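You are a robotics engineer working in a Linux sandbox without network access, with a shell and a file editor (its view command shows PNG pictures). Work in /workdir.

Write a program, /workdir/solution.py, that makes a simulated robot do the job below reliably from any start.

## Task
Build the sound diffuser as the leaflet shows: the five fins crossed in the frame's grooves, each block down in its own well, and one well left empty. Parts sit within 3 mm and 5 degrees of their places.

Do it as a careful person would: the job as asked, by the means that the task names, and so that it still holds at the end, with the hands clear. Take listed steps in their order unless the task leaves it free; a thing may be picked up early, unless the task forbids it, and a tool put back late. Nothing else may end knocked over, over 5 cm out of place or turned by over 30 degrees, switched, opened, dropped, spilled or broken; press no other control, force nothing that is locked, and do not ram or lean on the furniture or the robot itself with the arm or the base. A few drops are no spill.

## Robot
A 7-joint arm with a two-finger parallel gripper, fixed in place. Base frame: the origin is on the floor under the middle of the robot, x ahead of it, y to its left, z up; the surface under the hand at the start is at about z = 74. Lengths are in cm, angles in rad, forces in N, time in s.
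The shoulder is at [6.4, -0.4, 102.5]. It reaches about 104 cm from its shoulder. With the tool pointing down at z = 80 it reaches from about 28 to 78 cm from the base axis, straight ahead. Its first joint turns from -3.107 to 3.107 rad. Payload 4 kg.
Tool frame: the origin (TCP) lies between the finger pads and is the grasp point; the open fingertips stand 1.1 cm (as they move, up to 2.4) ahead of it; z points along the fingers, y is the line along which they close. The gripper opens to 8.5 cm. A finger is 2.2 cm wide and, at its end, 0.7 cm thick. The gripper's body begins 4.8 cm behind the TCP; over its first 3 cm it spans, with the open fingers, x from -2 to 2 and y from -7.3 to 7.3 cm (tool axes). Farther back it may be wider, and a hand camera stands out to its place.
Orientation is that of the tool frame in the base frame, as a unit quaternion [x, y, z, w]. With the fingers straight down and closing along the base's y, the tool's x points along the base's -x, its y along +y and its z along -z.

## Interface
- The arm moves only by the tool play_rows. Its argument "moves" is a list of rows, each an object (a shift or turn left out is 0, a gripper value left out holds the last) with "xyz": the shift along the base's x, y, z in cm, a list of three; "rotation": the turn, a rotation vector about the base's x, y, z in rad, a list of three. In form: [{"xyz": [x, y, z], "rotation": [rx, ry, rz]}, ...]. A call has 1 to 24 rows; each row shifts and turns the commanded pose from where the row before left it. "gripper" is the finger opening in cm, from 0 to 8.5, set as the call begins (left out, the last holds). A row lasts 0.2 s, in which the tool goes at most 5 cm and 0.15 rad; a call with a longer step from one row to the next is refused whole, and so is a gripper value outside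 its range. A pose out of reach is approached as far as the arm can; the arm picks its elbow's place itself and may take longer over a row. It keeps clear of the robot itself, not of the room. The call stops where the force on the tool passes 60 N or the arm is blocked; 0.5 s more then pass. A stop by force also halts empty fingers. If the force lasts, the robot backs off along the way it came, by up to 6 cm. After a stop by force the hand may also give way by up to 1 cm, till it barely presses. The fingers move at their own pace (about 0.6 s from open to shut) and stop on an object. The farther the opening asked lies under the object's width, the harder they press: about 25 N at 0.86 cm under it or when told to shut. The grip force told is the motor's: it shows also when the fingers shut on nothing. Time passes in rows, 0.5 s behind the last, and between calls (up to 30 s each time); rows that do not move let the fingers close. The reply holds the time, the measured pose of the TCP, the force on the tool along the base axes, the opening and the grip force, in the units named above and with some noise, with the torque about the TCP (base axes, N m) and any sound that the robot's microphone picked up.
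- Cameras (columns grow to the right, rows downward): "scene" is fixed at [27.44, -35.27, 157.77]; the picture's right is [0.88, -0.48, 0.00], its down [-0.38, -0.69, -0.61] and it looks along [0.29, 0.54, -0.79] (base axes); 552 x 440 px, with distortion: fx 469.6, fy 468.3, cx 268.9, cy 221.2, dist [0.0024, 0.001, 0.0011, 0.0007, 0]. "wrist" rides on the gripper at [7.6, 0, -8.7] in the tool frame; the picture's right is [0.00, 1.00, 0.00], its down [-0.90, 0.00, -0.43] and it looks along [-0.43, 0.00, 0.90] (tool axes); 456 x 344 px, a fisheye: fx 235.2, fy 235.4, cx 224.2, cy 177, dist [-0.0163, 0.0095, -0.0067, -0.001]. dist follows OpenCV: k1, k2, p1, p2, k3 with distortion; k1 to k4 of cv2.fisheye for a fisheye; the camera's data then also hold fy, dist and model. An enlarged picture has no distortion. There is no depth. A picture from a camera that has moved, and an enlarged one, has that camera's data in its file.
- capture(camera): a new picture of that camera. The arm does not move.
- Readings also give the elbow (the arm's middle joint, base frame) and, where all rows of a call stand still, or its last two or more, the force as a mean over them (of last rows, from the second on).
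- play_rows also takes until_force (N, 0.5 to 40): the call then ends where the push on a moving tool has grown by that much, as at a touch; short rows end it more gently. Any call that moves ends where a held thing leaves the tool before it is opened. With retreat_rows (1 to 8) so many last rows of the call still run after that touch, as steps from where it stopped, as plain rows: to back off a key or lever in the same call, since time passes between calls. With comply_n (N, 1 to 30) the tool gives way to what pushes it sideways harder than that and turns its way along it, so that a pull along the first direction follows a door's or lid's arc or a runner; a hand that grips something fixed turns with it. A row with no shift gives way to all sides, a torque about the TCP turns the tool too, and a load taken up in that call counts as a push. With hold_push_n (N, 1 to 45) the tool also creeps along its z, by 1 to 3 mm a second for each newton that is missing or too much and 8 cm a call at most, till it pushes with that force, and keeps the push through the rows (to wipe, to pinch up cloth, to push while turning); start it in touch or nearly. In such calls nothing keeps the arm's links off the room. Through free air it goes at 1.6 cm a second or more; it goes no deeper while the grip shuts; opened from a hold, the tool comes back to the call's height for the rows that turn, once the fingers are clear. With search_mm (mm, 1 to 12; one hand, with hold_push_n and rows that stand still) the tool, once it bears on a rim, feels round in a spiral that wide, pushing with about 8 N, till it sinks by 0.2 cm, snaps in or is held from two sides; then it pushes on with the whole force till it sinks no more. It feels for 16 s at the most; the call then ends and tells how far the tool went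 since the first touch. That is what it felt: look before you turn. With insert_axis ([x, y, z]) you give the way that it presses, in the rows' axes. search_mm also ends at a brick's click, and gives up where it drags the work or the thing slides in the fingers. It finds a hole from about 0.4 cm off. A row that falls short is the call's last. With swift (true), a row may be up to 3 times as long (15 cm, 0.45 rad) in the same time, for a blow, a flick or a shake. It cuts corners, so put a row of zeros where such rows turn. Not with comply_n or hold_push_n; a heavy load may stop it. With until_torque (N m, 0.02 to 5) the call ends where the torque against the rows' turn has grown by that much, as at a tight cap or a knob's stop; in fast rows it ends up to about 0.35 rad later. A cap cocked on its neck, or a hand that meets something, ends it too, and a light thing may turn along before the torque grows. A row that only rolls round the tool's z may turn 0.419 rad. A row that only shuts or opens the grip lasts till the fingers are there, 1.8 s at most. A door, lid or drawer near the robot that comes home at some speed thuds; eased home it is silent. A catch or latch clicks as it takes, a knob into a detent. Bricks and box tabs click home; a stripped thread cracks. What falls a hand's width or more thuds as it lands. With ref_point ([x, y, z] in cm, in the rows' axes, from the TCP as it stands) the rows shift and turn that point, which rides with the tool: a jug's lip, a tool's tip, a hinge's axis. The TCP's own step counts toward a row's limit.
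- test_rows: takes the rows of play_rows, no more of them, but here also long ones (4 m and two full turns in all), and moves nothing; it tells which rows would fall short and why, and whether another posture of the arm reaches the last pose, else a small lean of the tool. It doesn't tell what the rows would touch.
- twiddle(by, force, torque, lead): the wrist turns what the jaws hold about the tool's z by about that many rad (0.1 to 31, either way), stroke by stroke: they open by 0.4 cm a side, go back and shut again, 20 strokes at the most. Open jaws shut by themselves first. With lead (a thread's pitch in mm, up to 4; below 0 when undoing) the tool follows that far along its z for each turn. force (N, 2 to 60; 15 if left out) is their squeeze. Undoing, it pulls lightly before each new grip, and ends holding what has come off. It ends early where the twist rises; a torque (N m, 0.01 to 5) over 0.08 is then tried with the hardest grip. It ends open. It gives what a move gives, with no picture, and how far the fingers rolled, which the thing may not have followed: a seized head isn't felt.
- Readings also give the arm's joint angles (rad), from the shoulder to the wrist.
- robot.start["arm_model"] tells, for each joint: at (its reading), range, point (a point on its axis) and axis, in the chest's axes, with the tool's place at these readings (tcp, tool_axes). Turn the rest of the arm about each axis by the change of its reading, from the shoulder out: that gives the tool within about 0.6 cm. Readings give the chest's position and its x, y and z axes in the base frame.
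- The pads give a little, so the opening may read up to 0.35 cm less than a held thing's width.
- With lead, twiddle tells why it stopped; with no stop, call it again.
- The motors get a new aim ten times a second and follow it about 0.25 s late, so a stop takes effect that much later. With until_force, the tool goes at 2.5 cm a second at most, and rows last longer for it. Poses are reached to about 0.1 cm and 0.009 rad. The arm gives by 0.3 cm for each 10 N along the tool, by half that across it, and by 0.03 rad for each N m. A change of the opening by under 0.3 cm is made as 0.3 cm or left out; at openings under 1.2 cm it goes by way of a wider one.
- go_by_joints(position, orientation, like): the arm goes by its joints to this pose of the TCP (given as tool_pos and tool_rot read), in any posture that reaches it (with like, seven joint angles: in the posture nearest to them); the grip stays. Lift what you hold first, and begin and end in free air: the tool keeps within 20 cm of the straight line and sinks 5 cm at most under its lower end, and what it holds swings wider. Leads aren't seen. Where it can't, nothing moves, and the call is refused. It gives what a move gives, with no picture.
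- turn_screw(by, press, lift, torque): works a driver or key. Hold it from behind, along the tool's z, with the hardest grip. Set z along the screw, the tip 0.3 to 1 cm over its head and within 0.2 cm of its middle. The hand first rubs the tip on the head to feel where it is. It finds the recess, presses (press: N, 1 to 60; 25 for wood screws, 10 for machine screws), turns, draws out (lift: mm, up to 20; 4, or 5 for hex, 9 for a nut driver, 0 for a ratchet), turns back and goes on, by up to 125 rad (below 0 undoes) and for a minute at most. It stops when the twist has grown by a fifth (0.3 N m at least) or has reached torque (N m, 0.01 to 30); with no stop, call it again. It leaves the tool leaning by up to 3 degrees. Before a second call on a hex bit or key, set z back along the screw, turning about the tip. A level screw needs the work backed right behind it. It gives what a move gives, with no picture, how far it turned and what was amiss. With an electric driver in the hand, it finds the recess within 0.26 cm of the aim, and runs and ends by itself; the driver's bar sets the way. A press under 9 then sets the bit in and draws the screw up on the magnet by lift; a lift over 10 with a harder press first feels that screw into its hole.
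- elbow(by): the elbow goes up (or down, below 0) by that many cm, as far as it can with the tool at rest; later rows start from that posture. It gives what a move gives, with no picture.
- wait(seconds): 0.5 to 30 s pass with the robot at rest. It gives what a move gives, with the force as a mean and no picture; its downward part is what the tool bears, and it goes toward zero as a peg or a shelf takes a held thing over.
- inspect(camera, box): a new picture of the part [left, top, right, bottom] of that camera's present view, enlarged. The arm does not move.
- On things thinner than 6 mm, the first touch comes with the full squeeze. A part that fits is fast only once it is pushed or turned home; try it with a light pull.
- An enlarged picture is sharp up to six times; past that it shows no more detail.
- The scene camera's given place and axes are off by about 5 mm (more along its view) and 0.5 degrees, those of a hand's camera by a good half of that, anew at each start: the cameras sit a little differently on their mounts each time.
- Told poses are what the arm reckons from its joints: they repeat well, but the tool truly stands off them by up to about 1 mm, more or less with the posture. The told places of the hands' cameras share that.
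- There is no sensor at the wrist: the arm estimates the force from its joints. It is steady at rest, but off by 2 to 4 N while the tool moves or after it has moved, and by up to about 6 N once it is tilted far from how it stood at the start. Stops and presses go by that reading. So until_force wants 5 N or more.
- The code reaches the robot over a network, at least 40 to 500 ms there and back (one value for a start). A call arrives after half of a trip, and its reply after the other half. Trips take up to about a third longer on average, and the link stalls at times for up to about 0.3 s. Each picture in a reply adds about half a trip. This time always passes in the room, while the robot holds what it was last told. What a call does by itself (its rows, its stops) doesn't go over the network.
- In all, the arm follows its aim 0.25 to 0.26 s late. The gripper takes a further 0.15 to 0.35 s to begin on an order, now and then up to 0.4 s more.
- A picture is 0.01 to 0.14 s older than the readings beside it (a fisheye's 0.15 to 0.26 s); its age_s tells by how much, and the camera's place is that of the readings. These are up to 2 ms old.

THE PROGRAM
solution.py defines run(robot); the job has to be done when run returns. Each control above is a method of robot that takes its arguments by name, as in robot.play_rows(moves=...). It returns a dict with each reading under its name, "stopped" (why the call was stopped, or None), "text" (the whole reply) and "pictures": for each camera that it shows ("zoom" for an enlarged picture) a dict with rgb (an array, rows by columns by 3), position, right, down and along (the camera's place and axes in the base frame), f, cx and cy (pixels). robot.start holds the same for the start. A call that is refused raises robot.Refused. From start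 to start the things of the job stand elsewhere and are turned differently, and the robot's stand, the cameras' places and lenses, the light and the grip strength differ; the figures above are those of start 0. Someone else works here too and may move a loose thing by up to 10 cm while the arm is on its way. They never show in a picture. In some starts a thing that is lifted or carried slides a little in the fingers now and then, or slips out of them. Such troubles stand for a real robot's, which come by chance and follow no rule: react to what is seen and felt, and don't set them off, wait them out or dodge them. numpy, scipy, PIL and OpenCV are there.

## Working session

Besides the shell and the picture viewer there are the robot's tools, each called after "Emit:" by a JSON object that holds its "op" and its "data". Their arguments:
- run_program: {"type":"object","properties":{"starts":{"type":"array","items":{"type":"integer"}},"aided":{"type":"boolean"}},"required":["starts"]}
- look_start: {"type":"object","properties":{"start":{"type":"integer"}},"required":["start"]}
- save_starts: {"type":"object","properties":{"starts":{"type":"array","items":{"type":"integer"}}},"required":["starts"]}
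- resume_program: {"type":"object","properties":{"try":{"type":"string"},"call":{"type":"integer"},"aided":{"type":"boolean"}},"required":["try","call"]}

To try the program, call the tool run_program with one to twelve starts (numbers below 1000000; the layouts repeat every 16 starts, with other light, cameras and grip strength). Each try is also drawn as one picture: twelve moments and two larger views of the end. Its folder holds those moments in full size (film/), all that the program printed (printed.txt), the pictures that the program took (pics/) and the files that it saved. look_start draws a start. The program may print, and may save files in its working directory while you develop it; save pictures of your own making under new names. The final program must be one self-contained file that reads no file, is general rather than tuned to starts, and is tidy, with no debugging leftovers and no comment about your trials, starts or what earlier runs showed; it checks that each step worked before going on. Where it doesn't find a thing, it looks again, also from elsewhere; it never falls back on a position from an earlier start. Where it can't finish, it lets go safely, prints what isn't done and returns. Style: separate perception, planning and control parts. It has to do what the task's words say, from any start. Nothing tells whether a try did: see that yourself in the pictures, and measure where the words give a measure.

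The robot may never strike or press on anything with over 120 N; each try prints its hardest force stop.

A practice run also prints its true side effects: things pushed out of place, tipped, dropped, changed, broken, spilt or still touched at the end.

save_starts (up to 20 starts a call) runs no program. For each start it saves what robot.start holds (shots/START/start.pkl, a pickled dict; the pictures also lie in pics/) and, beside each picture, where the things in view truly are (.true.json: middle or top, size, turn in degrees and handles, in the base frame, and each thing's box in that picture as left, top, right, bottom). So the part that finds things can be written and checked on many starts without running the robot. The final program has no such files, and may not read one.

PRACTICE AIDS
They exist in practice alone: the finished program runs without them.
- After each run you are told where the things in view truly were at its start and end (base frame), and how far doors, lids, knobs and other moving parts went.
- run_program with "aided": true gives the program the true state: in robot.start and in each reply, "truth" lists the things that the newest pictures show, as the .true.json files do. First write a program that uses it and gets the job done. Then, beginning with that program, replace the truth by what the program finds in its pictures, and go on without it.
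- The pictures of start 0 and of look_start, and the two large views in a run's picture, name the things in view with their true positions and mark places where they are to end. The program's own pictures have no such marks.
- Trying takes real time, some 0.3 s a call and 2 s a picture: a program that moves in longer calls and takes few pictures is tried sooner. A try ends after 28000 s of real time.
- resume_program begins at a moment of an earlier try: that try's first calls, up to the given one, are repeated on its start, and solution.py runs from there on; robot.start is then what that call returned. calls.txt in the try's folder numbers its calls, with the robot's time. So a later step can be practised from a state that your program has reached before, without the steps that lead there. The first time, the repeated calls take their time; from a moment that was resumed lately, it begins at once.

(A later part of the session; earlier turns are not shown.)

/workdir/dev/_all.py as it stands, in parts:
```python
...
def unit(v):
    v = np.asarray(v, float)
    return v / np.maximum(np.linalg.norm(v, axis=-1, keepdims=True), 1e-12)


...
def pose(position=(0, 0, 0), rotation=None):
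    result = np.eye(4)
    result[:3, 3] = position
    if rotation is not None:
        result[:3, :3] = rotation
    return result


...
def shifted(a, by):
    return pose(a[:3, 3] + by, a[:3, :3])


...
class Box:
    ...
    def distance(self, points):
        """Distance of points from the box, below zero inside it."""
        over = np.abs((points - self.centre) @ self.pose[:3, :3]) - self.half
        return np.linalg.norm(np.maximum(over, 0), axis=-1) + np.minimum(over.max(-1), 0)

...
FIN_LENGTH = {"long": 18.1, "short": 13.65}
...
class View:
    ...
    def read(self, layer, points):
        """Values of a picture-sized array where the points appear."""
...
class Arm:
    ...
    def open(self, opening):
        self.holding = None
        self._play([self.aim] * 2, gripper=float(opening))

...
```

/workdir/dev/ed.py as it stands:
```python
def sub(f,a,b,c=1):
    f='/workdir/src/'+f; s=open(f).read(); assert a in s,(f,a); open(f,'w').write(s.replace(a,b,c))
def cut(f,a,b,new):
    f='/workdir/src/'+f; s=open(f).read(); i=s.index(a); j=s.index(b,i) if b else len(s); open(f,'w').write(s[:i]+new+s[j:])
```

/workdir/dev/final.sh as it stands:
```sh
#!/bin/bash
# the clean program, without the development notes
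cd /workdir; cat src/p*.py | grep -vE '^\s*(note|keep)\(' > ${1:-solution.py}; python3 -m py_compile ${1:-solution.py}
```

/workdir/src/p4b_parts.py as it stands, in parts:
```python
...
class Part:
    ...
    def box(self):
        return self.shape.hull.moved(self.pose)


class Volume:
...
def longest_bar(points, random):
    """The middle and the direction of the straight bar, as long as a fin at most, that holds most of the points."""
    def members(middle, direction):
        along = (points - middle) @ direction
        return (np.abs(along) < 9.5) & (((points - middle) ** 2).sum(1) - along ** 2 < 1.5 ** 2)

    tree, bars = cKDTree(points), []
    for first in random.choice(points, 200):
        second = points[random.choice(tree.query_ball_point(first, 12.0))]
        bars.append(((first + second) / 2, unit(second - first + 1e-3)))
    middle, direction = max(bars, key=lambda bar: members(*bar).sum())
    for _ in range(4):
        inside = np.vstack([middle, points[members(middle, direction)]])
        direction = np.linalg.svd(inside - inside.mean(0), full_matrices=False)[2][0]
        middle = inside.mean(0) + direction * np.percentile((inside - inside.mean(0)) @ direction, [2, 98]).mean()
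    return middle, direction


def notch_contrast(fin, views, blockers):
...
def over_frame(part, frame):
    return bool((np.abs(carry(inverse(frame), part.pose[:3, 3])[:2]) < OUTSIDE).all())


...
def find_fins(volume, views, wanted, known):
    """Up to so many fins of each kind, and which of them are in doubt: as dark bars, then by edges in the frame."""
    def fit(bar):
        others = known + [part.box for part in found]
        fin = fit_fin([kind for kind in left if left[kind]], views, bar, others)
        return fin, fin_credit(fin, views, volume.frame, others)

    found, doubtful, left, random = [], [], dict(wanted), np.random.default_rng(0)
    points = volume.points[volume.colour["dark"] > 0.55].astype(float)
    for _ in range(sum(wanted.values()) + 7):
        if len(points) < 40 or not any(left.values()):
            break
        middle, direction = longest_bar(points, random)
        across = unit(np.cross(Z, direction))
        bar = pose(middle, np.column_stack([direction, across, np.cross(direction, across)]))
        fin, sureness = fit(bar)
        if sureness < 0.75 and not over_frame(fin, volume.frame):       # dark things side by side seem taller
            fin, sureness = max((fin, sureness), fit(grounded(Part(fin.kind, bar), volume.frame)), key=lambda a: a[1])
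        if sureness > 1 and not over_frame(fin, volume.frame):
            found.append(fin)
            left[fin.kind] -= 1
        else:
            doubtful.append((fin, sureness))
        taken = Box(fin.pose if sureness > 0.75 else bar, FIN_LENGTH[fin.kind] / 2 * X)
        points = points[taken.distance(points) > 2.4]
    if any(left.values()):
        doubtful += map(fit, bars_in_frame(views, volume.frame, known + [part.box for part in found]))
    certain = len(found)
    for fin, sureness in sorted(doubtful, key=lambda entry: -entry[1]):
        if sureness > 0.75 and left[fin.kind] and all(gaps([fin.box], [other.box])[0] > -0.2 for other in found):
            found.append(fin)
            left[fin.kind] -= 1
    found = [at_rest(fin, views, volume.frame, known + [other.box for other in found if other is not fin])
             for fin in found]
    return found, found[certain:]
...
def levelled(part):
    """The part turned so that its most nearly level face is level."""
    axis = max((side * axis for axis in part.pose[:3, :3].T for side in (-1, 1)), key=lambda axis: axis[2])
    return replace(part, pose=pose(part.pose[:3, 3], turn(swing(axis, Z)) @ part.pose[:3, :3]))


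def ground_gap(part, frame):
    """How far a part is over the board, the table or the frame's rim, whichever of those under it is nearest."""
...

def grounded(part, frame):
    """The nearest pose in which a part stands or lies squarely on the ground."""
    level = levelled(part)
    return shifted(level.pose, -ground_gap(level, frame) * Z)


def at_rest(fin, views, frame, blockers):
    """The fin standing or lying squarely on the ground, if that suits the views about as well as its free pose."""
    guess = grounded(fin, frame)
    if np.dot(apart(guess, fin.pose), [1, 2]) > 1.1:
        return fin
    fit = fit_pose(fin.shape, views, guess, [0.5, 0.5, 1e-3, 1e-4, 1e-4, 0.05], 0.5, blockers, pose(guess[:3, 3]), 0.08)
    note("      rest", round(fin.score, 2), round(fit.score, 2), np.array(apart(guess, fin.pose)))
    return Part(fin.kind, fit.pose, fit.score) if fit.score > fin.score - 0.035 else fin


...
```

View /workdir/pics/a.png

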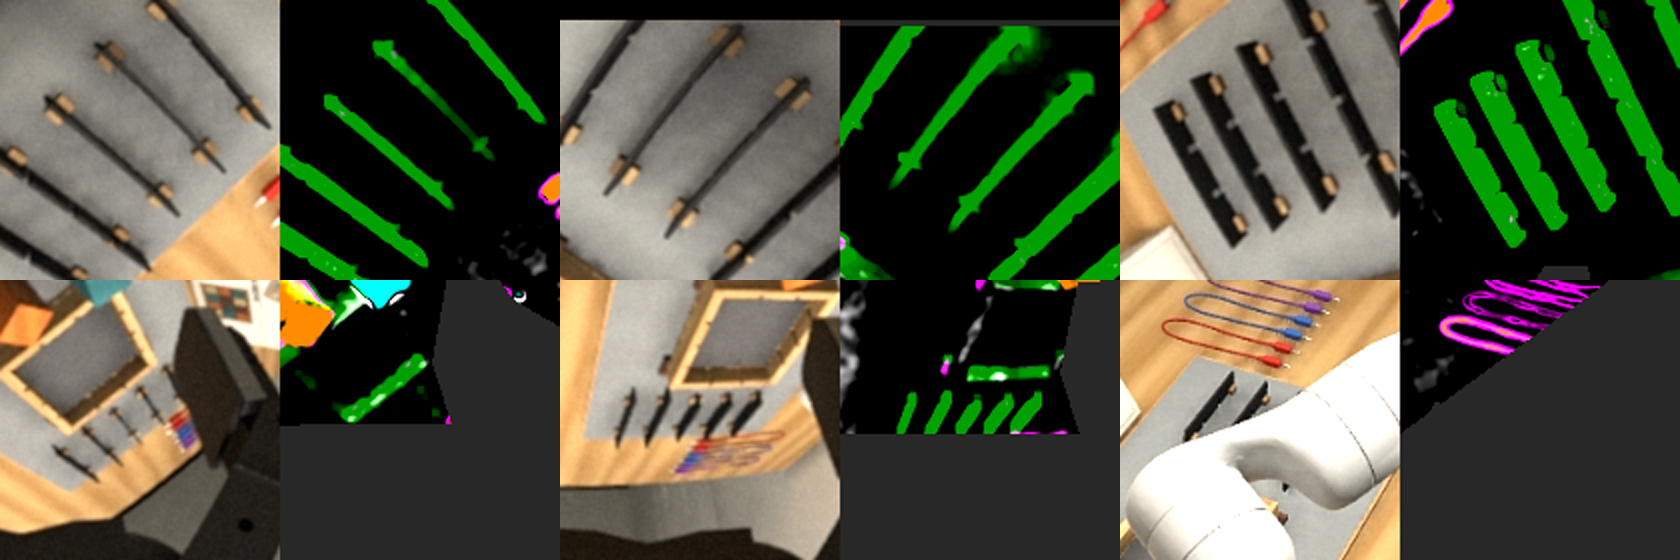

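View /workdir/pics/b.png

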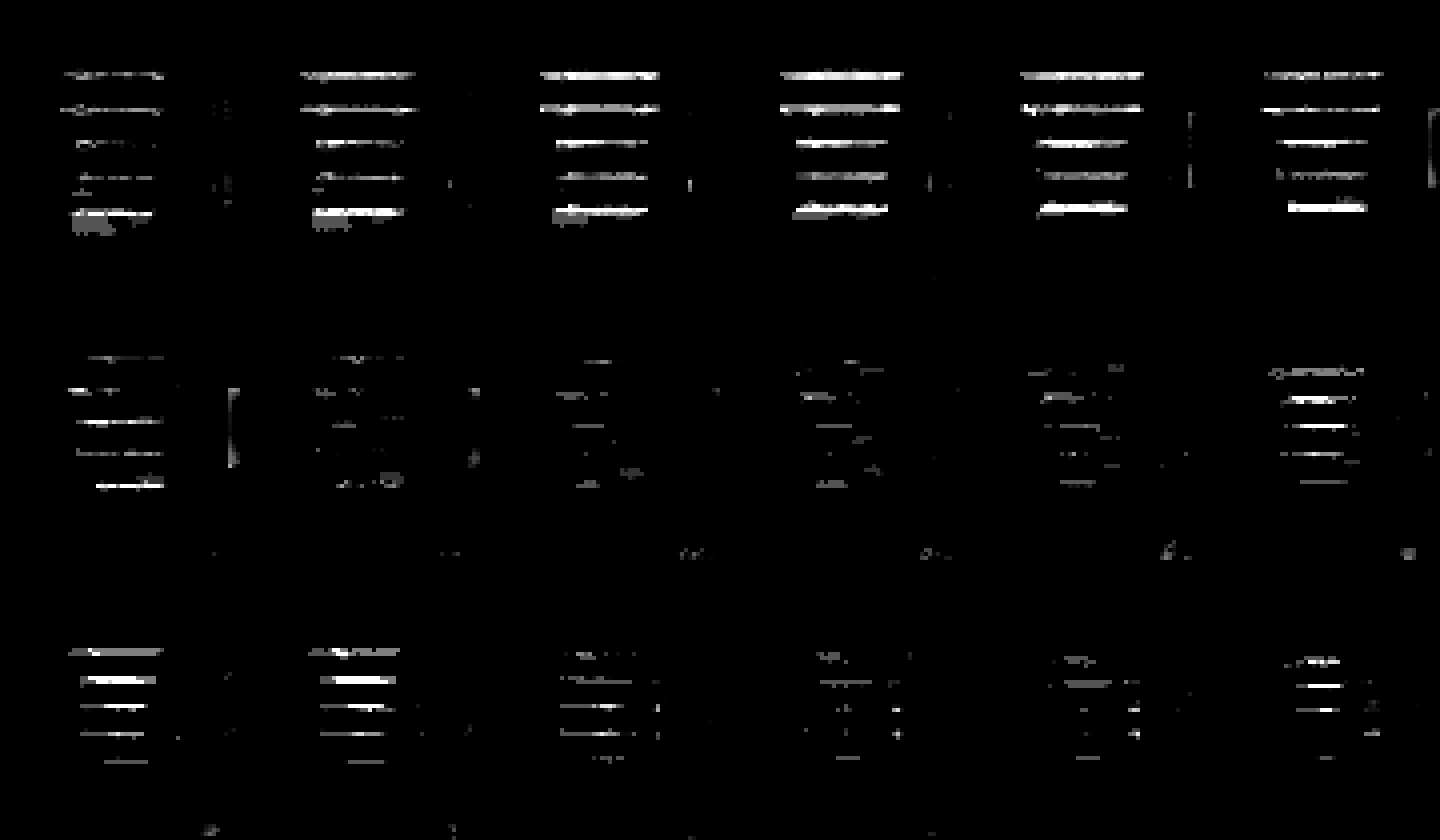

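```bash
cd /workdir; cat > /tmp/e.py <<'EOF'
exec(open('/workdir/dev/ed.py').read())
f='p4b_parts.py'
s=open('/workdir/src/'+f).read()
a=s.index("    found, doubtful, left, random = [], [], dict(wanted)")
b=s.index("    if any(left.values()):\n        doubtful += map(fit")
s=s[:a]+'''    found, doubtful, left, random = [], [], dict(wanted), np.random.default_rng(0)
    dark, low = volume.colour["dark"], volume.points[..., 2] < volume.frame[2, 3] - 0.7
    for cubes, spare in ((dark > 0.55, 7), (low & (dark > 0.25), 3)):       # a fin seen edge on is but faintly dark
        points = volume.points[cubes].astype(float)
        for fin in found:
            points = points[fin.box.distance(points) > 2.0]
        for _ in range(sum(left.values()) + spare):
            if len(points) < 40 or not any(left.values()):
                break
            bar = longest_bar(points, random)
            fin, sureness = fit(bar)
            if sureness > 1 and not over_frame(fin, volume.frame):
                found.append(fin)
                left[fin.kind] -= 1
            else:
                doubtful.append((fin, sureness))
            taken = Box(fin.pose if sureness > 0.75 else bar, FIN_LENGTH[fin.kind] / 2 * X)
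            points = points[taken.distance(points) > 2.4]
'''+s[b:]
open('/workdir/src/'+f,'w').write(s)
sub(f,'''    """The middle and the direction of the straight bar, as long as a fin at most, that holds most of the points."""''','''    """The pose of the straight bar, as long as a fin at most, that holds most of the points."""''')
sub(f,'''    return middle, direction

''','''    across = unit(np.cross(Z, direction))
    return pose(middle, np.column_stack([direction, across, np.cross(direction, across)]))

''')
sub(f,'''def grounded(part, frame):
    """The nearest pose in which a part stands or lies squarely on the ground."""
    level = levelled(part)
    return shifted(level.pose, -ground_gap(level, frame) * Z)


def at_rest(fin, views, frame, blockers):
    """The fin standing or lying squarely on the ground, if that suits the views about as well as its free pose."""
    guess = grounded(fin, frame)
''','''def at_rest(fin, views, frame, blockers):
    """The fin standing or lying squarely on the ground, if that suits the views about as well as its free pose."""
    level = levelled(fin)
    guess = shifted(level.pose, -ground_gap(level, frame) * Z)
''')
EOF
python3 /tmp/e.py; time python3 dev/t39.py -v 022_start131:0 2>&1 | tail -40
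```

```text
      cand long [ 49.744 -25.049  76.4  ] 0.5 dark 0.85 notch 0.5 True True
      cand short [ 69.831 -25.124  76.329] 0.57 dark 0.94 notch 0.5 True True
      cand long [ 54.775 -25.101  76.208] 0.51 dark 0.76 notch 0.5 True True
      cand short [ 59.838 -25.112  76.169] 0.53 dark 0.76 notch 0.5 True True
      cand short [ 57.641 -19.464  86.639] 0.26 dark 0.36 notch 0.48 False True
      cand short [ 61.303 -23.219  80.557] 0.24 dark 0.43 notch 0.05 True True
      cand short [ 53.389 -26.155  84.237] 0.25 dark 0.4 notch -0.05 False True
      cand short [ 64.655 -26.037  79.748] 0.31 dark 0.45 notch 0.39 True True
      cand short [69.44  30.842 80.098] 0.24 dark 0.51 notch 0.0 True False
      cand short [59.958 44.431 77.139] 0.18 dark 0.37 notch 0.2 True True
      cand short [ 58.477 -20.15   82.589] 0.21 dark 0.16 notch 0.08 False True
      cand short [56.333  2.65  87.031] 0.16 dark 0.35 notch 0.06 False True
      cand short [ 64.772 -25.106  76.332] 0.54 dark 0.74 notch 0.5 True True
      rest 0.5 0.49 [0.244 0.03 ]
      rest 0.57 0.53 [0.172 0.04 ]
      rest 0.51 0.5 [0.051 0.029]
      rest 0.53 0.52 [0.012 0.028]
      rest 0.54 0.52 [0.175 0.029]
022_start131:0 11 5/5   50s
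real	0m51.177s
user	0m50.903s
sys	0m0.433s
```

```bash
cd /workdir; (nohup python3 dev/t39.py '02*' > /tmp/reg_a.txt 2>&1 &); sleep 2; (nohup python3 dev/t39.py '01[5-9]*' > /tmp/reg_b.txt 2>&1 &); dev/build.sh dbg.py; dev/final.sh /tmp/clean.py; awk 'length>120' /tmp/clean.py; cat dev/sm.py; cat dev/chk.py | head -40
```

```text
import sys,re,glob,numpy as np
for d in sorted(sum((glob.glob('/workdir/runs/'+k) for k in sys.argv[1:]),[])):
    L=open(d+'/notes.txt').read().split('\n'); out=[]; S={}
    def add(k,v): S.setdefault(k,[]).append(v)
    for l in L:
        t=l.strip()
        m=re.match(r'(\w+) (fin|block) \(.*?\) (\w+) \[.*pitch (-?\d+) at \[\s*(\S+).*cost (\S+) (PARK)?',l)
        if m: out.append(' '+m[3][0]+(m[4] if m[4]!='0' else '')+(f"@{float(m[5]):.0f}" if m[3] in('long','short') and abs(float(m[5]))>1.5 else '')+('P' if m[7] else ''))
        elif t.startswith('!!'): out.append(' <'+t.split(': ',1)[-1][:70]+'>')
        elif t.startswith('down'): out.append('' if float(t.split('[')[1].split()[0])>2.3 and t[5]=='0' else '.'+t[5] if float(t.split('[')[1].split()[0])>2.3 else 'x')
        elif t.startswith('search'): out.append('S')
        elif t.startswith('met something'): out.append('M')
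        elif t.startswith('crooked'): out.append('~')
        elif t.startswith('off aim'): out.append('^')
        elif t.startswith('put_away'): out.append(' {'+t[9:50]+'}')
        elif t.startswith('survey'): out.append(' [%s/%s]'%tuple(t.split()[1:3]))
        elif t.startswith('held'): add('held',float(t.split(']')[2].split()[0])); add('nv',int(t.split()[-1]))
        elif t.startswith('frame ['):
            if 'scene' in t: add('frame',float(t.split(']')[2].split()[0])); add('scene',float(t.split(']')[3].split()[0]))
        elif t.startswith('sits') and int(t.split()[-1])<3: add('sits',float(t.split(']')[2].split()[0]))
        elif t.startswith('there?'): add('there',float(t.split()[2]) if int(t.split()[4])>30 else 1)
        elif t.startswith('settle'): add('settle',-float(t.split()[2]))
        elif 'Error' in t: out.append(' '+t)
    print(d[14:],L[-2],' '.join(f"{k} {min(v):.2f}/{np.median(v):.2f}" for k,v in S.items() if k!='nv'),'2v',S.get('nv',[]).count(2)); print('   ',''.join(out))
# checks the end state in a run's printed "truly, at the end" lines given on stdin is not available; uses the try folder
import sys,glob,os
for d in sum((sorted(glob.glob('/workdir/runs/'+k)) for k in sys.argv[1:]),[]): print(d,os.listdir(d))
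```

Emit:
{"op": "run_program", "data": {"starts": [208,209,210,211,212,213,214,215,216,217,218,219]}}

```text
start 208: the program ran to its end; ended at 1863 s after 869 calls; force stops 0; side effects: none; picture: runs/023_start208/film.png
truly, at the start (base frame, cm): long fin middle [49.7, -10.0, 76.2], turned -90.0 degrees; long fin middle [54.7, -10.0, 76.2], turned -90.0 degrees; short fin middle [59.7, -10.0, 76.2], turned -90.0 degrees; short fin middle [64.7, -10.0, 76.2], turned -90.0 degrees; short fin middle [69.7, -10.0, 76.2], turned -90.0 degrees; cream block middle [41.1, 48.5, 76.7], turned 102.0 degrees; cream block middle [48.2, 40.6, 77.2], turned 84.0 degrees; cream block middle [41.2, 23.0, 76.3], turned 75.0 degrees; orange block middle [56.3, 45.0, 78.2], turned -90.0 degrees; orange block middle [56.3, 37.5, 78.2], turned -90.0 degrees; orange block middle [56.3, 30.0, 78.2], turned -90.0 degrees; teal block middle [63.9, 45.0, 79.2], turned -90.0 degrees; teal block middle [62.5, 38.8, 79.2], turned 6.0 degrees; teal block middle [66.3, 30.0, 79.2], turned -94.0 degrees; brown block middle [71.5, 45.0, 80.2], turned -90.0 degrees; brown block middle [71.5, 37.5, 80.2], turned -90.0 degrees
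truly, at the end (base frame, cm): long fin middle [62.7, 14.0, 77.0], turned 90.0 degrees; long fin middle [58.3, 14.0, 77.0], turned 90.0 degrees; short fin middle [60.6, 18.4, 77.0], turned 0.0 degrees; short fin middle [60.6, 14.0, 77.0], turned 0.0 degrees; short fin middle [60.6, 9.6, 77.0], turned -180.0 degrees; cream block middle [65.0, 16.2, 78.0], turned 90.0 degrees; cream block middle [56.2, 7.4, 78.0], turned 90.0 degrees; cream block middle [56.1, 20.5, 78.0], turned 0.0 degrees; orange block middle [56.1, 11.7, 79.0], turned 0.0 degrees; orange block middle [60.6, 20.6, 79.0], turned -89.0 degrees; orange block middle [64.9, 7.5, 79.0], turned 180.0 degrees; teal block middle [65.0, 20.6, 80.0], turned 90.0 degrees; teal block middle [60.5, 7.4, 80.0], turned 90.0 degrees; teal block middle [56.2, 16.1, 80.0], turned 0.0 degrees; brown block middle [77.2, 37.9, 76.8], turned -146.0 degrees; brown block middle [60.5, 16.1, 81.0], turned -90.0 degrees
cream block (2, 2): one of the cream parts is not where it was
teal block (2, 3): the part slipped out of the fingers
brown block (1, 2): the part slipped out of the fingers
brown block (2, 1): the part slipped out of the fingers
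brown block (2, 1): found no way to take the part for the brown block (2, 1)
brown block (2, 1): found no way to take the part for the brown block (2, 1)
brown block (2, 1): found no way to take the part for the brown block (2, 1)
brown block (2, 1): found no way to take the part for the brown block (2, 1)
brown block (2, 1): found no way to take the part for the brown block (2, 1)
brown block (2, 1): found no way to take the part for the brown block (2, 1)
brown block (2, 1): found no way to take the part for the brown block (2, 1)
Stopped: gave up on the brown block (2, 1). Not done: brown block (2, 1).

start 209: the program ran to its end; ended at 962 s after 577 calls; force stops 0; side effects: none; picture: runs/023_start209/film.png
truly, at the start (base frame, cm): long fin middle [49.7, -10.0, 76.2], turned -90.0 degrees; long fin middle [54.7, -10.0, 76.2], turned -90.0 degrees; short fin middle [59.7, -10.0, 76.2], turned -90.0 degrees; short fin middle [64.7, -10.0, 76.2], turned -90.0 degrees; short fin middle [69.7, -10.0, 76.2], turned -90.0 degrees; cream block middle [39.3, 48.7, 76.3], turned -59.0 degrees; cream block middle [48.7, 37.5, 77.2], turned -90.0 degrees; cream block middle [44.5, 28.8, 77.2], turned 129.0 degrees; orange block middle [53.9, 43.8, 78.2], turned -57.0 degrees; orange block middle [56.3, 37.5, 78.2], turned -90.0 degrees; orange block middle [56.3, 30.0, 78.2], turned -90.0 degrees; teal block middle [63.9, 45.0, 79.2], turned -90.0 degrees; teal block middle [65.5, 37.2, 79.2], turned -63.0 degrees; teal block middle [66.1, 28.3, 79.2], turned 16.0 degrees; brown block middle [74.3, 44.7, 80.2], turned 44.0 degrees; brown block middle [71.5, 37.5, 80.2], turned -90.0 degrees
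truly, at the end (base frame, cm): long fin middle [62.8, 14.1, 77.0], turned 90.0 degrees; long fin middle [58.4, 14.1, 77.0], turned 90.0 degrees; short fin middle [60.7, 9.7, 77.0], turned 0.0 degrees; short fin middle [60.7, 14.1, 77.0], turned -180.0 degrees; short fin middle [60.7, 18.5, 77.0], turned 0.0 degrees; cream block middle [56.3, 7.5, 78.0], turned -90.0 degrees; cream block middle [56.2, 20.7, 78.0], turned -90.0 degrees; cream block middle [65.1, 16.3, 78.0], turned 90.0 degrees; orange block middle [56.2, 11.9, 79.0], turned -90.0 degrees; orange block middle [60.7, 20.7, 79.0], turned -180.0 degrees; orange block middle [65.1, 7.5, 79.0], turned 180.0 degrees; teal block middle [65.0, 20.7, 80.0], turned -90.0 degrees; teal block middle [60.7, 7.5, 80.0], turned -90.0 degrees; teal block middle [56.2, 16.3, 80.0], turned 90.0 degrees; brown block middle [65.1, 11.9, 81.0], turned 90.0 degrees; brown block middle [60.6, 16.4, 81.0], turned -90.0 degrees

start 210: the program ran to its end; ended at 1212 s after 598 calls; force stops 0; side effects: none; picture: runs/023_start210/film.png
truly, at the start (base frame, cm): long fin middle [54.7, -40.0, 76.2], turned -90.0 degrees; long fin middle [59.7, -40.0, 76.2], turned -90.0 degrees; short fin middle [64.7, -40.0, 76.2], turned -90.0 degrees; short fin middle [69.7, -40.0, 76.2], turned -90.0 degrees; short fin middle [74.7, -40.0, 76.2], turned -90.0 degrees; cream block middle [42.8, 18.5, 76.3], turned 130.0 degrees; cream block middle [52.3, 13.3, 77.2], turned 49.0 degrees; cream block middle [39.3, -3.3, 76.3], turned -131.0 degrees; orange block middle [61.3, 15.0, 78.2], turned -90.0 degrees; orange block middle [56.8, 6.9, 78.2], turned 83.0 degrees; orange block middle [61.3, 0.0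, 78.2], turned -90.0 degrees; teal block middle [68.3, 18.6, 79.2], turned -89.0 degrees; teal block middle [68.9, 10.3, 79.2], turned 170.0 degrees; teal block middle [68.8, -2.0, 79.2], turned -139.0 degrees; brown block middle [76.9, 18.8, 80.2], turned 67.0 degrees; brown block middle [76.5, 7.5, 80.2], turned -90.0 degrees
truly, at the end (base frame, cm): long fin middle [67.8, -16.0, 77.0], turned 90.0 degrees; long fin middle [63.4, -16.0, 77.0], turned 90.0 degrees; short fin middle [65.7, -20.5, 77.0], turned -180.0 degrees; short fin middle [65.7, -16.1, 77.0], turned 0.0 degrees; short fin middle [65.7, -11.7, 77.0], turned 0.0 degrees; cream block middle [61.3, -9.4, 78.0], turned 90.0 degrees; cream block middle [61.3, -22.7, 78.0], turned 90.0 degrees; cream block middle [70.1, -13.8, 78.0], turned -90.0 degrees; orange block middle [61.3, -18.3, 79.0], turned 0.0 degrees; orange block middle [70.1, -22.7, 79.0], turned -1.0 degrees; orange block middle [65.7, -9.4, 79.0], turned -90.0 degrees; teal block middle [70.1, -9.4, 80.0], turned -90.0 degrees; teal block middle [61.3, -13.9, 80.0], turned -90.0 degrees; teal block middle [65.7, -22.7, 80.0], turned -180.0 degrees; brown block middle [70.1, -18.3, 81.0], turned 0.0 degrees; brown block middle [65.6, -13.9, 81.0], turned -90.0 degrees

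start 211: the program ran to its end; ended at 1491 s after 729 calls; force stops 0; side effects: none; picture: runs/023_start211/film.png
truly, at the start (base frame, cm): long fin middle [49.7, -25.0, 76.2], turned -90.0 degrees; long fin middle [54.7, -25.0, 76.2], turned -90.0 degrees; short fin middle [59.7, -25.0, 76.2], turned -90.0 degrees; short fin middle [64.7, -25.0, 76.2], turned -90.0 degrees; short fin middle [69.7, -25.0, 76.2], turned -90.0 degrees; cream block middle [35.7, 38.1, 76.3], turned 166.0 degrees; cream block middle [35.6, 15.5, 76.3], turned -79.0 degrees; cream block middle [41.2, 14.6, 75.9], turned 98.0 degrees; orange block middle [51.9, 40.1, 77.3], turned -160.0 degrees; orange block middle [56.3, 22.5, 78.2], turned -90.0 degrees; orange block middle [58.8, 15.1, 78.2], turned 119.0 degrees; teal block middle [63.9, 30.0, 79.2], turned -90.0 degrees; teal block middle [63.9, 22.5, 79.2], turned -90.0 degrees; teal block middle [66.5, 15.2, 79.2], turned -7.0 degrees; brown block middle [69.7, 31.2, 80.2], turned 102.0 degrees; brown block middle [69.6, 22.7, 80.2], turned -171.0 degrees
truly, at the end (base frame, cm): long fin middle [58.4, -1.0, 77.0], turned -90.0 degrees; long fin middle [62.8, -1.0, 77.0], turned -90.0 degrees; short fin middle [60.7, -5.5, 77.0], turned 0.0 degrees; short fin middle [60.6, -1.1, 77.0], turned 0.0 degrees; short fin middle [60.6, 3.4, 77.0], turned -180.0 degrees; cream block middle [56.2, -7.6, 78.0], turned 180.0 degrees; cream block middle [56.3, 5.6, 78.0], turned -90.0 degrees; cream block middle [65.1, 1.1, 78.0], turned -90.0 degrees; orange block middle [65.1, -7.7, 79.0], turned -90.0 degrees; orange block middle [60.7, 5.6, 79.0], turned -90.0 degrees; orange block middle [56.2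, -3.3, 79.0], turned 180.0 degrees; teal block middle [60.7, -7.7, 80.0], turned -90.0 degrees; teal block middle [65.0, 5.6, 80.0], turned -89.0 degrees; teal block middle [56.3, 1.2, 80.0], turned 1.0 degrees; brown block middle [65.1, -3.3, 81.0], turned 91.0 degrees; brown block middle [60.6, 1.1, 81.0], turned -179.0 degrees
long fin (0,): the part slipped out of the fingers
long fin (0,): the part slipped out of the fingers

start 212: the program ran to its end; ended at 1086 s after 586 calls; force stops 0; side effects: none; picture: runs/023_start212/film.png
truly, at the start (base frame, cm): long fin middle [49.7, -10.0, 76.2], turned -90.0 degrees; long fin middle [54.7, -10.0, 76.2], turned -90.0 degrees; short fin middle [59.7, -10.0, 76.2], turned -90.0 degrees; short fin middle [64.7, -10.0, 76.2], turned -90.0 degrees; short fin middle [69.7, -10.0, 76.2], turned -90.0 degrees; cream block middle [43.1, 50.8, 76.8], turned 172.0 degrees; cream block middle [44.6, 38.3, 77.2], turned 47.0 degrees; cream block middle [41.9, 25.1, 76.8], turned -157.0 degrees; orange block middle [51.5, 55.5, 77.3], turned 66.0 degrees; orange block middle [55.4, 41.2, 78.2], turned 94.0 degrees; orange block middle [57.0, 33.5, 78.2], turned -175.0 degrees; teal block middle [65.0, 44.6, 79.2], turned 100.0 degrees; teal block middle [63.9, 37.5, 79.2], turned -90.0 degrees; teal block middle [63.9, 30.0, 79.2], turned -90.0 degrees; brown block middle [77.2, 43.6, 80.2], turned -116.0 degrees; brown block middle [71.5, 37.5, 80.2], turned -90.0 degrees
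truly, at the end (base frame, cm): long fin middle [62.9, 14.0, 77.0], turned 90.0 degrees; long fin middle [58.4, 14.0, 77.0], turned 90.0 degrees; short fin middle [60.6, 9.6, 77.0], turned -180.0 degrees; short fin middle [60.6, 14.1, 77.0], turned 0.0 degrees; short fin middle [60.6, 18.5, 77.0], turned 0.0 degrees; cream block middle [56.2, 20.6, 78.0], turned 180.0 degrees; cream block middle [56.2, 7.4, 78.0], turned 0.0 degrees; cream block middle [65.0, 16.3, 78.0], turned 90.0 degrees; orange block middle [65.1, 7.4, 79.0], turned 0.0 degrees; orange block middle [56.2, 11.9, 79.0], turned 91.0 degrees; orange block middle [60.6, 20.7, 79.0], turned -180.0 degrees; teal block middle [65.1, 20.6, 80.0], turned 90.0 degrees; teal block middle [60.7, 7.4, 80.0], turned -90.0 degrees; teal block middle [56.2, 16.3, 80.0], turned 1.0 degrees; brown block middle [65.1, 11.8, 81.0], turned -90.0 degrees; brown block middle [60.6, 16.3, 81.0], turned -91.0 degrees
teal block (1, 0): the part slipped out of the fingers

start 213: the program ran to its end; ended at 909 s after 555 calls; force stops 0; side effects: none; picture: runs/023_start213/film.png
truly, at the start (base frame, cm): long fin middle [49.7, -10.0, 76.2], turned -90.0 degrees; long fin middle [54.7, -10.0, 76.2], turned -90.0 degrees; short fin middle [59.7, -10.0, 76.2], turned -90.0 degrees; short fin middle [64.7, -10.0, 76.2], turned -90.0 degrees; short fin middle [69.7, -10.0, 76.2], turned -90.0 degrees; cream block middle [50.2, 44.1, 77.2], turned 8.0 degrees; cream block middle [41.2, 36.7, 76.7], turned 72.0 degrees; cream block middle [48.2, 26.7, 77.2], turned -27.0 degrees; orange block middle [53.7, 52.6, 77.3], turned -65.0 degrees; orange block middle [56.3, 37.5, 78.2], turned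 -90.0 degrees; orange block middle [56.3, 30.0, 78.2], turned -90.0 degrees; teal block middle [67.0, 46.4, 79.2], turned 115.0 degrees; teal block middle [64.1, 38.7, 79.2], turned 138.0 degrees; teal block middle [63.9, 30.0, 79.2], turned -90.0 degrees; brown block middle [74.7, 46.5, 80.2], turned -89.0 degrees; brown block middle [71.2, 39.7, 80.2], turned 89.0 degrees
truly, at the end (base frame, cm): long fin middle [62.8, 14.0, 77.0], turned 90.0 degrees; long fin middle [58.4, 14.0, 77.0], turned -90.0 degrees; short fin middle [60.6, 9.6, 77.0], turned 0.0 degrees; short fin middle [60.6, 14.1, 77.0], turned 0.0 degrees; short fin middle [60.6, 18.5, 77.0], turned 0.0 degrees; cream block middle [56.2, 20.6, 78.0], turned 0.0 degrees; cream block middle [65.0, 16.3, 78.0], turned 0.0 degrees; cream block middle [56.2, 7.4, 78.0], turned -89.0 degrees; orange block middle [65.0, 7.4, 79.0], turned -90.0 degrees; orange block middle [56.2, 11.8, 79.0], turned 0.0 degrees; orange block middle [60.6, 20.6, 79.0], turned -90.0 degrees; teal block middle [65.1, 20.7, 80.0], turned 90.0 degrees; teal block middle [56.2, 16.2, 80.0], turned -179.0 degrees; teal block middle [60.6, 7.4, 80.0], turned -90.0 degrees; brown block middle [65.1, 11.9, 81.0], turned 0.0 degrees; brown block middle [60.6, 16.3, 81.0], turned 90.0 degrees

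start 214: the program ran to its end; ended at 1113 s after 574 calls; force stops 0; side effects: none; picture: runs/023_start214/film.png
truly, at the start (base frame, cm): long fin middle [49.7, -10.0, 76.2], turned -90.0 degrees; long fin middle [54.7, -10.0, 76.2], turned -90.0 degrees; short fin middle [59.7, -10.0, 76.2], turned -90.0 degrees; short fin middle [64.7, -10.0, 76.2], turned -90.0 degrees; short fin middle [69.7, -10.0, 76.2], turned -90.0 degrees; cream block middle [52.3, 56.6, 76.3], turned 159.0 degrees; cream block middle [39.7, 40.4, 75.9], turned 84.0 degrees; cream block middle [45.2, 27.1, 77.2], turned -62.0 degrees; orange block middle [56.3, 45.0, 78.2], turned -90.0 degrees; orange block middle [55.2, 37.1, 78.2], turned 85.0 degrees; orange block middle [57.8, 29.0, 78.2], turned 60.0 degrees; teal block middle [63.9, 45.0, 79.2], turned -90.0 degrees; teal block middle [63.9, 37.5, 79.2], turned -90.0 degrees; teal block middle [64.7, 31.0, 79.2], turned -37.0 degrees; brown block middle [73.2, 47.8, 80.2], turned 100.0 degrees; brown block middle [71.5, 37.5, 80.2], turned -90.0 degrees
truly, at the end (base frame, cm): long fin middle [62.9, 14.0, 77.0], turned 90.0 degrees; long fin middle [58.4, 14.0, 77.0], turned 90.0 degrees; short fin middle [60.6, 18.4, 77.0], turned 0.0 degrees; short fin middle [60.6, 13.9, 77.0], turned -180.0 degrees; short fin middle [60.6, 9.6, 77.0], turned -180.0 degrees; cream block middle [56.2, 20.6, 78.0], turned -180.0 degrees; cream block middle [65.1, 16.1, 78.0], turned 0.0 degrees; cream block middle [56.2, 7.3, 78.0], turned -90.0 degrees; orange block middle [65.0, 7.3, 79.0], turned -90.0 degrees; orange block middle [56.2, 11.8, 79.0], turned -180.0 degrees; orange block middle [60.6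, 20.6, 79.0], turned 90.0 degrees; teal block middle [65.0, 20.6, 80.0], turned -90.0 degrees; teal block middle [60.7, 7.4, 80.0], turned -90.0 degrees; teal block middle [56.2, 16.1, 80.0], turned 0.0 degrees; brown block middle [65.0, 11.7, 81.0], turned -180.0 degrees; brown block middle [60.7, 16.2, 81.0], turned -90.0 degrees

start 215: the program ran to its end; ended at 1399 s after 609 calls; force stops 0; side effects: none; picture: runs/023_start215/film.png
truly, at the start (base frame, cm): long fin middle [54.7, -30.0, 76.2], turned -90.0 degrees; long fin middle [59.7, -30.0, 76.2], turned -90.0 degrees; short fin middle [64.7, -30.0, 76.2], turned -90.0 degrees; short fin middle [69.7, -30.0, 76.2], turned -90.0 degrees; short fin middle [74.7, -30.0, 76.2], turned -90.0 degrees; cream block middle [39.3, 26.3, 76.3], turned 125.0 degrees; cream block middle [47.1, 17.1, 76.9], turned 48.0 degrees; cream block middle [54.3, 7.0, 77.2], turned -78.0 degrees; orange block middle [50.9, 33.1, 77.3], turned -95.0 degrees; orange block middle [60.1, 20.1, 78.2], turned 87.0 degrees; orange block middle [61.4, 7.9, 78.2], turned -143.0 degrees; teal block middle [68.9, 25.0, 79.2], turned -90.0 degrees; teal block middle [68.9, 17.5, 79.2], turned -90.0 degrees; teal block middle [68.9, 10.0, 79.2], turned -90.0 degrees; brown block middle [74.7, 27.7, 80.2], turned -6.0 degrees; brown block middle [78.7, 20.5, 80.2], turned 163.0 degrees
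truly, at the end (base frame, cm): long fin middle [63.5, -5.9, 77.0], turned 90.0 degrees; long fin middle [67.9, -5.9, 77.0], turned 90.0 degrees; short fin middle [65.7, -10.4, 77.0], turned 0.0 degrees; short fin middle [65.7, -5.9, 77.0], turned 0.0 degrees; short fin middle [65.7, -1.5, 77.0], turned -180.0 degrees; cream block middle [61.3, 0.6, 78.0], turned 180.0 degrees; cream block middle [70.2, -3.8, 78.0], turned 90.0 degrees; cream block middle [61.3, -12.5, 78.0], turned -90.0 degrees; orange block middle [70.2, -12.5, 79.0], turned -90.0 degrees; orange block middle [61.4, -8.1, 79.0], turned -180.0 degrees; orange block middle [65.8, 0.7, 79.0], turned -179.0 degrees; teal block middle [61.4, -3.7, 80.0], turned 0.0 degrees; teal block middle [70.1, 0.7, 80.0], turned 180.0 degrees; teal block middle [65.7, -12.6, 80.0], turned -91.0 degrees; brown block middle [65.7, -3.7, 81.0], turned -90.0 degrees; brown block middle [70.2, -8.2, 81.0], turned -90.0 degrees
brown block (1, 2): the part slipped out of the fingers

start 216: the program ran to its end; ended at 1141 s after 615 calls; force stops 0; side effects: none; picture: runs/023_start216/film.png
truly, at the start (base frame, cm): long fin middle [54.7, -25.0, 76.2], turned -90.0 degrees; long fin middle [59.7, -25.0, 76.2], turned -90.0 degrees; short fin middle [64.7, -25.0, 76.2], turned -90.0 degrees; short fin middle [69.7, -25.0, 76.2], turned -90.0 degrees; short fin middle [74.7, -25.0, 76.2], turned -90.0 degrees; cream block middle [49.9, 29.7, 77.2], turned 119.0 degrees; cream block middle [55.1, 21.4, 77.2], turned -9.0 degrees; cream block middle [46.9, 14.0, 76.8], turned 10.0 degrees; orange block middle [58.0, 32.2, 78.2], turned 91.0 degrees; orange block middle [61.3, 22.5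, 78.2], turned -90.0 degrees; orange block middle [61.3, 15.0, 78.2], turned -90.0 degrees; teal block middle [68.9, 30.0, 79.2], turned -90.0 degrees; teal block middle [68.9, 22.5, 79.2], turned -90.0 degrees; teal block middle [68.9, 15.0, 79.2], turned -90.0 degrees; brown block middle [89.3, 34.7, 75.9], turned -179.0 degrees; brown block middle [74.1, 27.2, 80.2], turned 90.0 degrees
truly, at the end (base frame, cm): long fin middle [67.9, -1.1, 77.0], turned 90.0 degrees; long fin middle [63.5, -1.1, 77.0], turned 90.0 degrees; short fin middle [65.7, -5.5, 77.0], turned 0.0 degrees; short fin middle [65.7, -1.1, 77.0], turned 180.0 degrees; short fin middle [65.7, 3.4, 77.0], turned -180.0 degrees; cream block middle [61.3, -7.7, 78.0], turned 90.0 degrees; cream block middle [61.4, 5.6, 78.0], turned 0.0 degrees; cream block middle [70.1, 1.1, 78.0], turned -90.0 degrees; orange block middle [65.8, 5.5, 79.0], turned 90.0 degrees; orange block middle [61.3, -3.3, 79.0], turned 0.0 degrees; orange block middle [70.1, -7.7, 79.0], turned -90.0 degrees; teal block middle [70.2, 5.6, 80.0], turned -90.0 degrees; teal block middle [65.7, -7.7, 80.0], turned -89.0 degrees; teal block middle [61.3, 1.2, 80.0], turned 0.0 degrees; brown block middle [70.1, -3.3, 81.0], turned -90.0 degrees; brown block middle [65.7, 1.1, 81.0], turned 91.0 degrees
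brown block (2, 1): the part slipped out of the fingers

start 217: the program ran to its end; ended at 1026 s after 559 calls; force stops 0; side effects: none; picture: runs/023_start217/film.png
truly, at the start (base frame, cm): long fin middle [49.7, -50.0, 76.2], turned -90.0 degrees; long fin middle [54.7, -50.0, 76.2], turned -90.0 degrees; short fin middle [59.7, -50.0, 76.2], turned -90.0 degrees; short fin middle [64.7, -50.0, 76.2], turned -90.0 degrees; short fin middle [69.7, -50.0, 76.2], turned -90.0 degrees; cream block middle [44.6, 7.3, 77.2], turned 36.0 degrees; cream block middle [49.3, -6.3, 77.2], turned 127.0 degrees; cream block middle [40.6, -8.4, 76.3], turned -180.0 degrees; orange block middle [56.3, 5.0, 78.2], turned -90.0 degrees; orange block middle [56.3, -2.5, 78.2], turned -90.0 degrees; orange block middle [56.3, -10.0, 78.2], turned -90.0 degrees; teal block middle [62.5, 4.2, 79.2], turned -162.0 degrees; teal block middle [63.9, -2.5, 79.2], turned -90.0 degrees; teal block middle [65.3, -11.6, 79.2], turned -118.0 degrees; brown block middle [80.0, 13.1, 76.4], turned 147.0 degrees; brown block middle [69.5, 0.0, 80.2], turned -179.0 degrees
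truly, at the end (base frame, cm): long fin middle [58.4, -26.0, 77.0], turned -90.0 degrees; long fin middle [62.9, -26.0, 77.0], turned 90.0 degrees; short fin middle [60.7, -30.4, 77.0], turned 0.0 degrees; short fin middle [60.7, -26.1, 77.0], turned -180.0 degrees; short fin middle [60.7, -21.7, 77.0], turned 0.0 degrees; cream block middle [56.3, -32.6, 78.0], turned 0.0 degrees; cream block middle [56.3, -19.4, 78.0], turned 90.0 degrees; cream block middle [65.1, -23.9, 78.0], turned -90.0 degrees; orange block middle [56.3, -28.2, 79.0], turned 0.0 degrees; orange block middle [65.1, -32.7, 79.0], turned -90.0 degrees; orange block middle [60.7, -19.4, 79.0], turned 180.0 degrees; teal block middle [60.6, -32.7, 80.0], turned -90.0 degrees; teal block middle [65.1, -19.5, 80.0], turned -90.0 degrees; teal block middle [56.3, -23.9, 80.0], turned -90.0 degrees; brown block middle [65.1, -28.2, 81.0], turned -180.0 degrees; brown block middle [60.6, -23.9, 81.0], turned -180.0 degrees

start 218: the program ran to its end; ended at 1037 s after 562 calls; force stops 0; side effects: none; picture: runs/023_start218/film.png
truly, at the start (base frame, cm): long fin middle [49.7, -10.0, 76.2], turned -90.0 degrees; long fin middle [54.7, -10.0, 76.2], turned -90.0 degrees; short fin middle [59.7, -10.0, 76.2], turned -90.0 degrees; short fin middle [64.7, -10.0, 76.2], turned -90.0 degrees; short fin middle [69.7, -10.0, 76.2], turned -90.0 degrees; cream block middle [38.8, 49.3, 76.3], turned -155.0 degrees; cream block middle [42.6, 38.8, 77.0], turned 57.0 degrees; cream block middle [46.1, 21.1, 77.2], turned -120.0 degrees; orange block middle [56.3, 45.0, 78.2], turned -90.0 degrees; orange block middle [56.3, 37.5, 78.2], turned -90.0 degrees; orange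 block middle [56.3, 30.0, 78.2], turned -90.0 degrees; teal block middle [63.9, 45.0, 79.2], turned -90.0 degrees; teal block middle [65.5, 38.2, 79.2], turned -157.0 degrees; teal block middle [63.9, 30.0, 79.2], turned -90.0 degrees; brown block middle [71.9, 53.8, 78.9], turned 83.0 degrees; brown block middle [71.5, 37.5, 80.2], turned -90.0 degrees
truly, at the end (base frame, cm): long fin middle [62.8, 14.0, 77.0], turned 90.0 degrees; long fin middle [58.4, 14.0, 77.0], turned 90.0 degrees; short fin middle [60.6, 18.4, 77.0], turned 0.0 degrees; short fin middle [60.6, 13.9, 77.0], turned 0.0 degrees; short fin middle [60.6, 9.5, 77.0], turned 180.0 degrees; cream block middle [56.2, 7.3, 78.0], turned 180.0 degrees; cream block middle [65.0, 16.1, 78.0], turned 0.0 degrees; cream block middle [56.2, 20.6, 78.0], turned -90.0 degrees; orange block middle [56.2, 11.7, 79.0], turned 0.0 degrees; orange block middle [60.5, 20.6, 79.0], turned -90.0 degrees; orange block middle [65.0, 7.3, 79.0], turned -90.0 degrees; teal block middle [64.9, 20.5, 80.0], turned -90.0 degrees; teal block middle [60.5, 7.3, 80.0], turned -90.0 degrees; teal block middle [56.2, 16.1, 80.0], turned -90.0 degrees; brown block middle [65.0, 11.7, 81.0], turned -180.0 degrees; brown block middle [60.5, 16.1, 81.0], turned -89.0 degrees

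start 219: the program ran to its end; ended at 914 s after 566 calls; force stops 0; side effects: none; picture: runs/023_start219/film.png
truly, at the start (base frame, cm): long fin middle [49.7, -20.0, 76.2], turned -90.0 degrees; long fin middle [54.7, -20.0, 76.2], turned -90.0 degrees; short fin middle [59.7, -20.0, 76.2], turned -90.0 degrees; short fin middle [64.7, -20.0, 76.2], turned -90.0 degrees; short fin middle [69.7, -20.0, 76.2], turned -90.0 degrees; cream block middle [42.5, 46.1, 76.3], turned 152.0 degrees; cream block middle [30.2, 25.9, 76.3], turned -3.0 degrees; cream block middle [35.3, 13.8, 76.3], turned 74.0 degrees; orange block middle [53.0, 43.0, 75.9], turned -97.0 degrees; orange block middle [52.2, 28.6, 78.2], turned -68.0 degrees; orange block middle [56.3, 20.0, 78.2], turned -90.0 degrees; teal block middle [63.6, 37.9, 79.2], turned 65.0 degrees; teal block middle [63.9, 27.5, 79.2], turned -90.0 degrees; teal block middle [63.9, 20.0, 79.2], turned -90.0 degrees; brown block middle [73.9, 35.1, 80.2], turned -143.0 degrees; brown block middle [73.9, 28.0, 80.2], turned -116.0 degrees
truly, at the end (base frame, cm): long fin middle [62.9, 4.0, 77.0], turned 90.0 degrees; long fin middle [58.5, 4.0, 77.0], turned -90.0 degrees; short fin middle [60.8, 8.4, 77.0], turned 0.0 degrees; short fin middle [60.8, 4.1, 77.0], turned 0.0 degrees; short fin middle [60.8, -0.4, 77.0], turned 180.0 degrees; cream block middle [56.3, -2.6, 78.0], turned 180.0 degrees; cream block middle [65.1, 6.2, 78.0], turned 90.0 degrees; cream block middle [56.4, 10.6, 78.0], turned -180.0 degrees; orange block middle [65.2, -2.6, 79.0], turned -90.0 degrees; orange block middle [56.4, 1.8, 79.0], turned 0.0 degrees; orange block middle [60.8, 10.7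, 79.0], turned -90.0 degrees; teal block middle [65.2, 10.7, 80.0], turned 0.0 degrees; teal block middle [56.3, 6.2, 80.0], turned 1.0 degrees; teal block middle [60.8, -2.6, 80.0], turned -90.0 degrees; brown block middle [65.2, 1.8, 81.0], turned -90.0 degrees; brown block middle [60.7, 6.2, 81.0], turned -179.0 degrees
```

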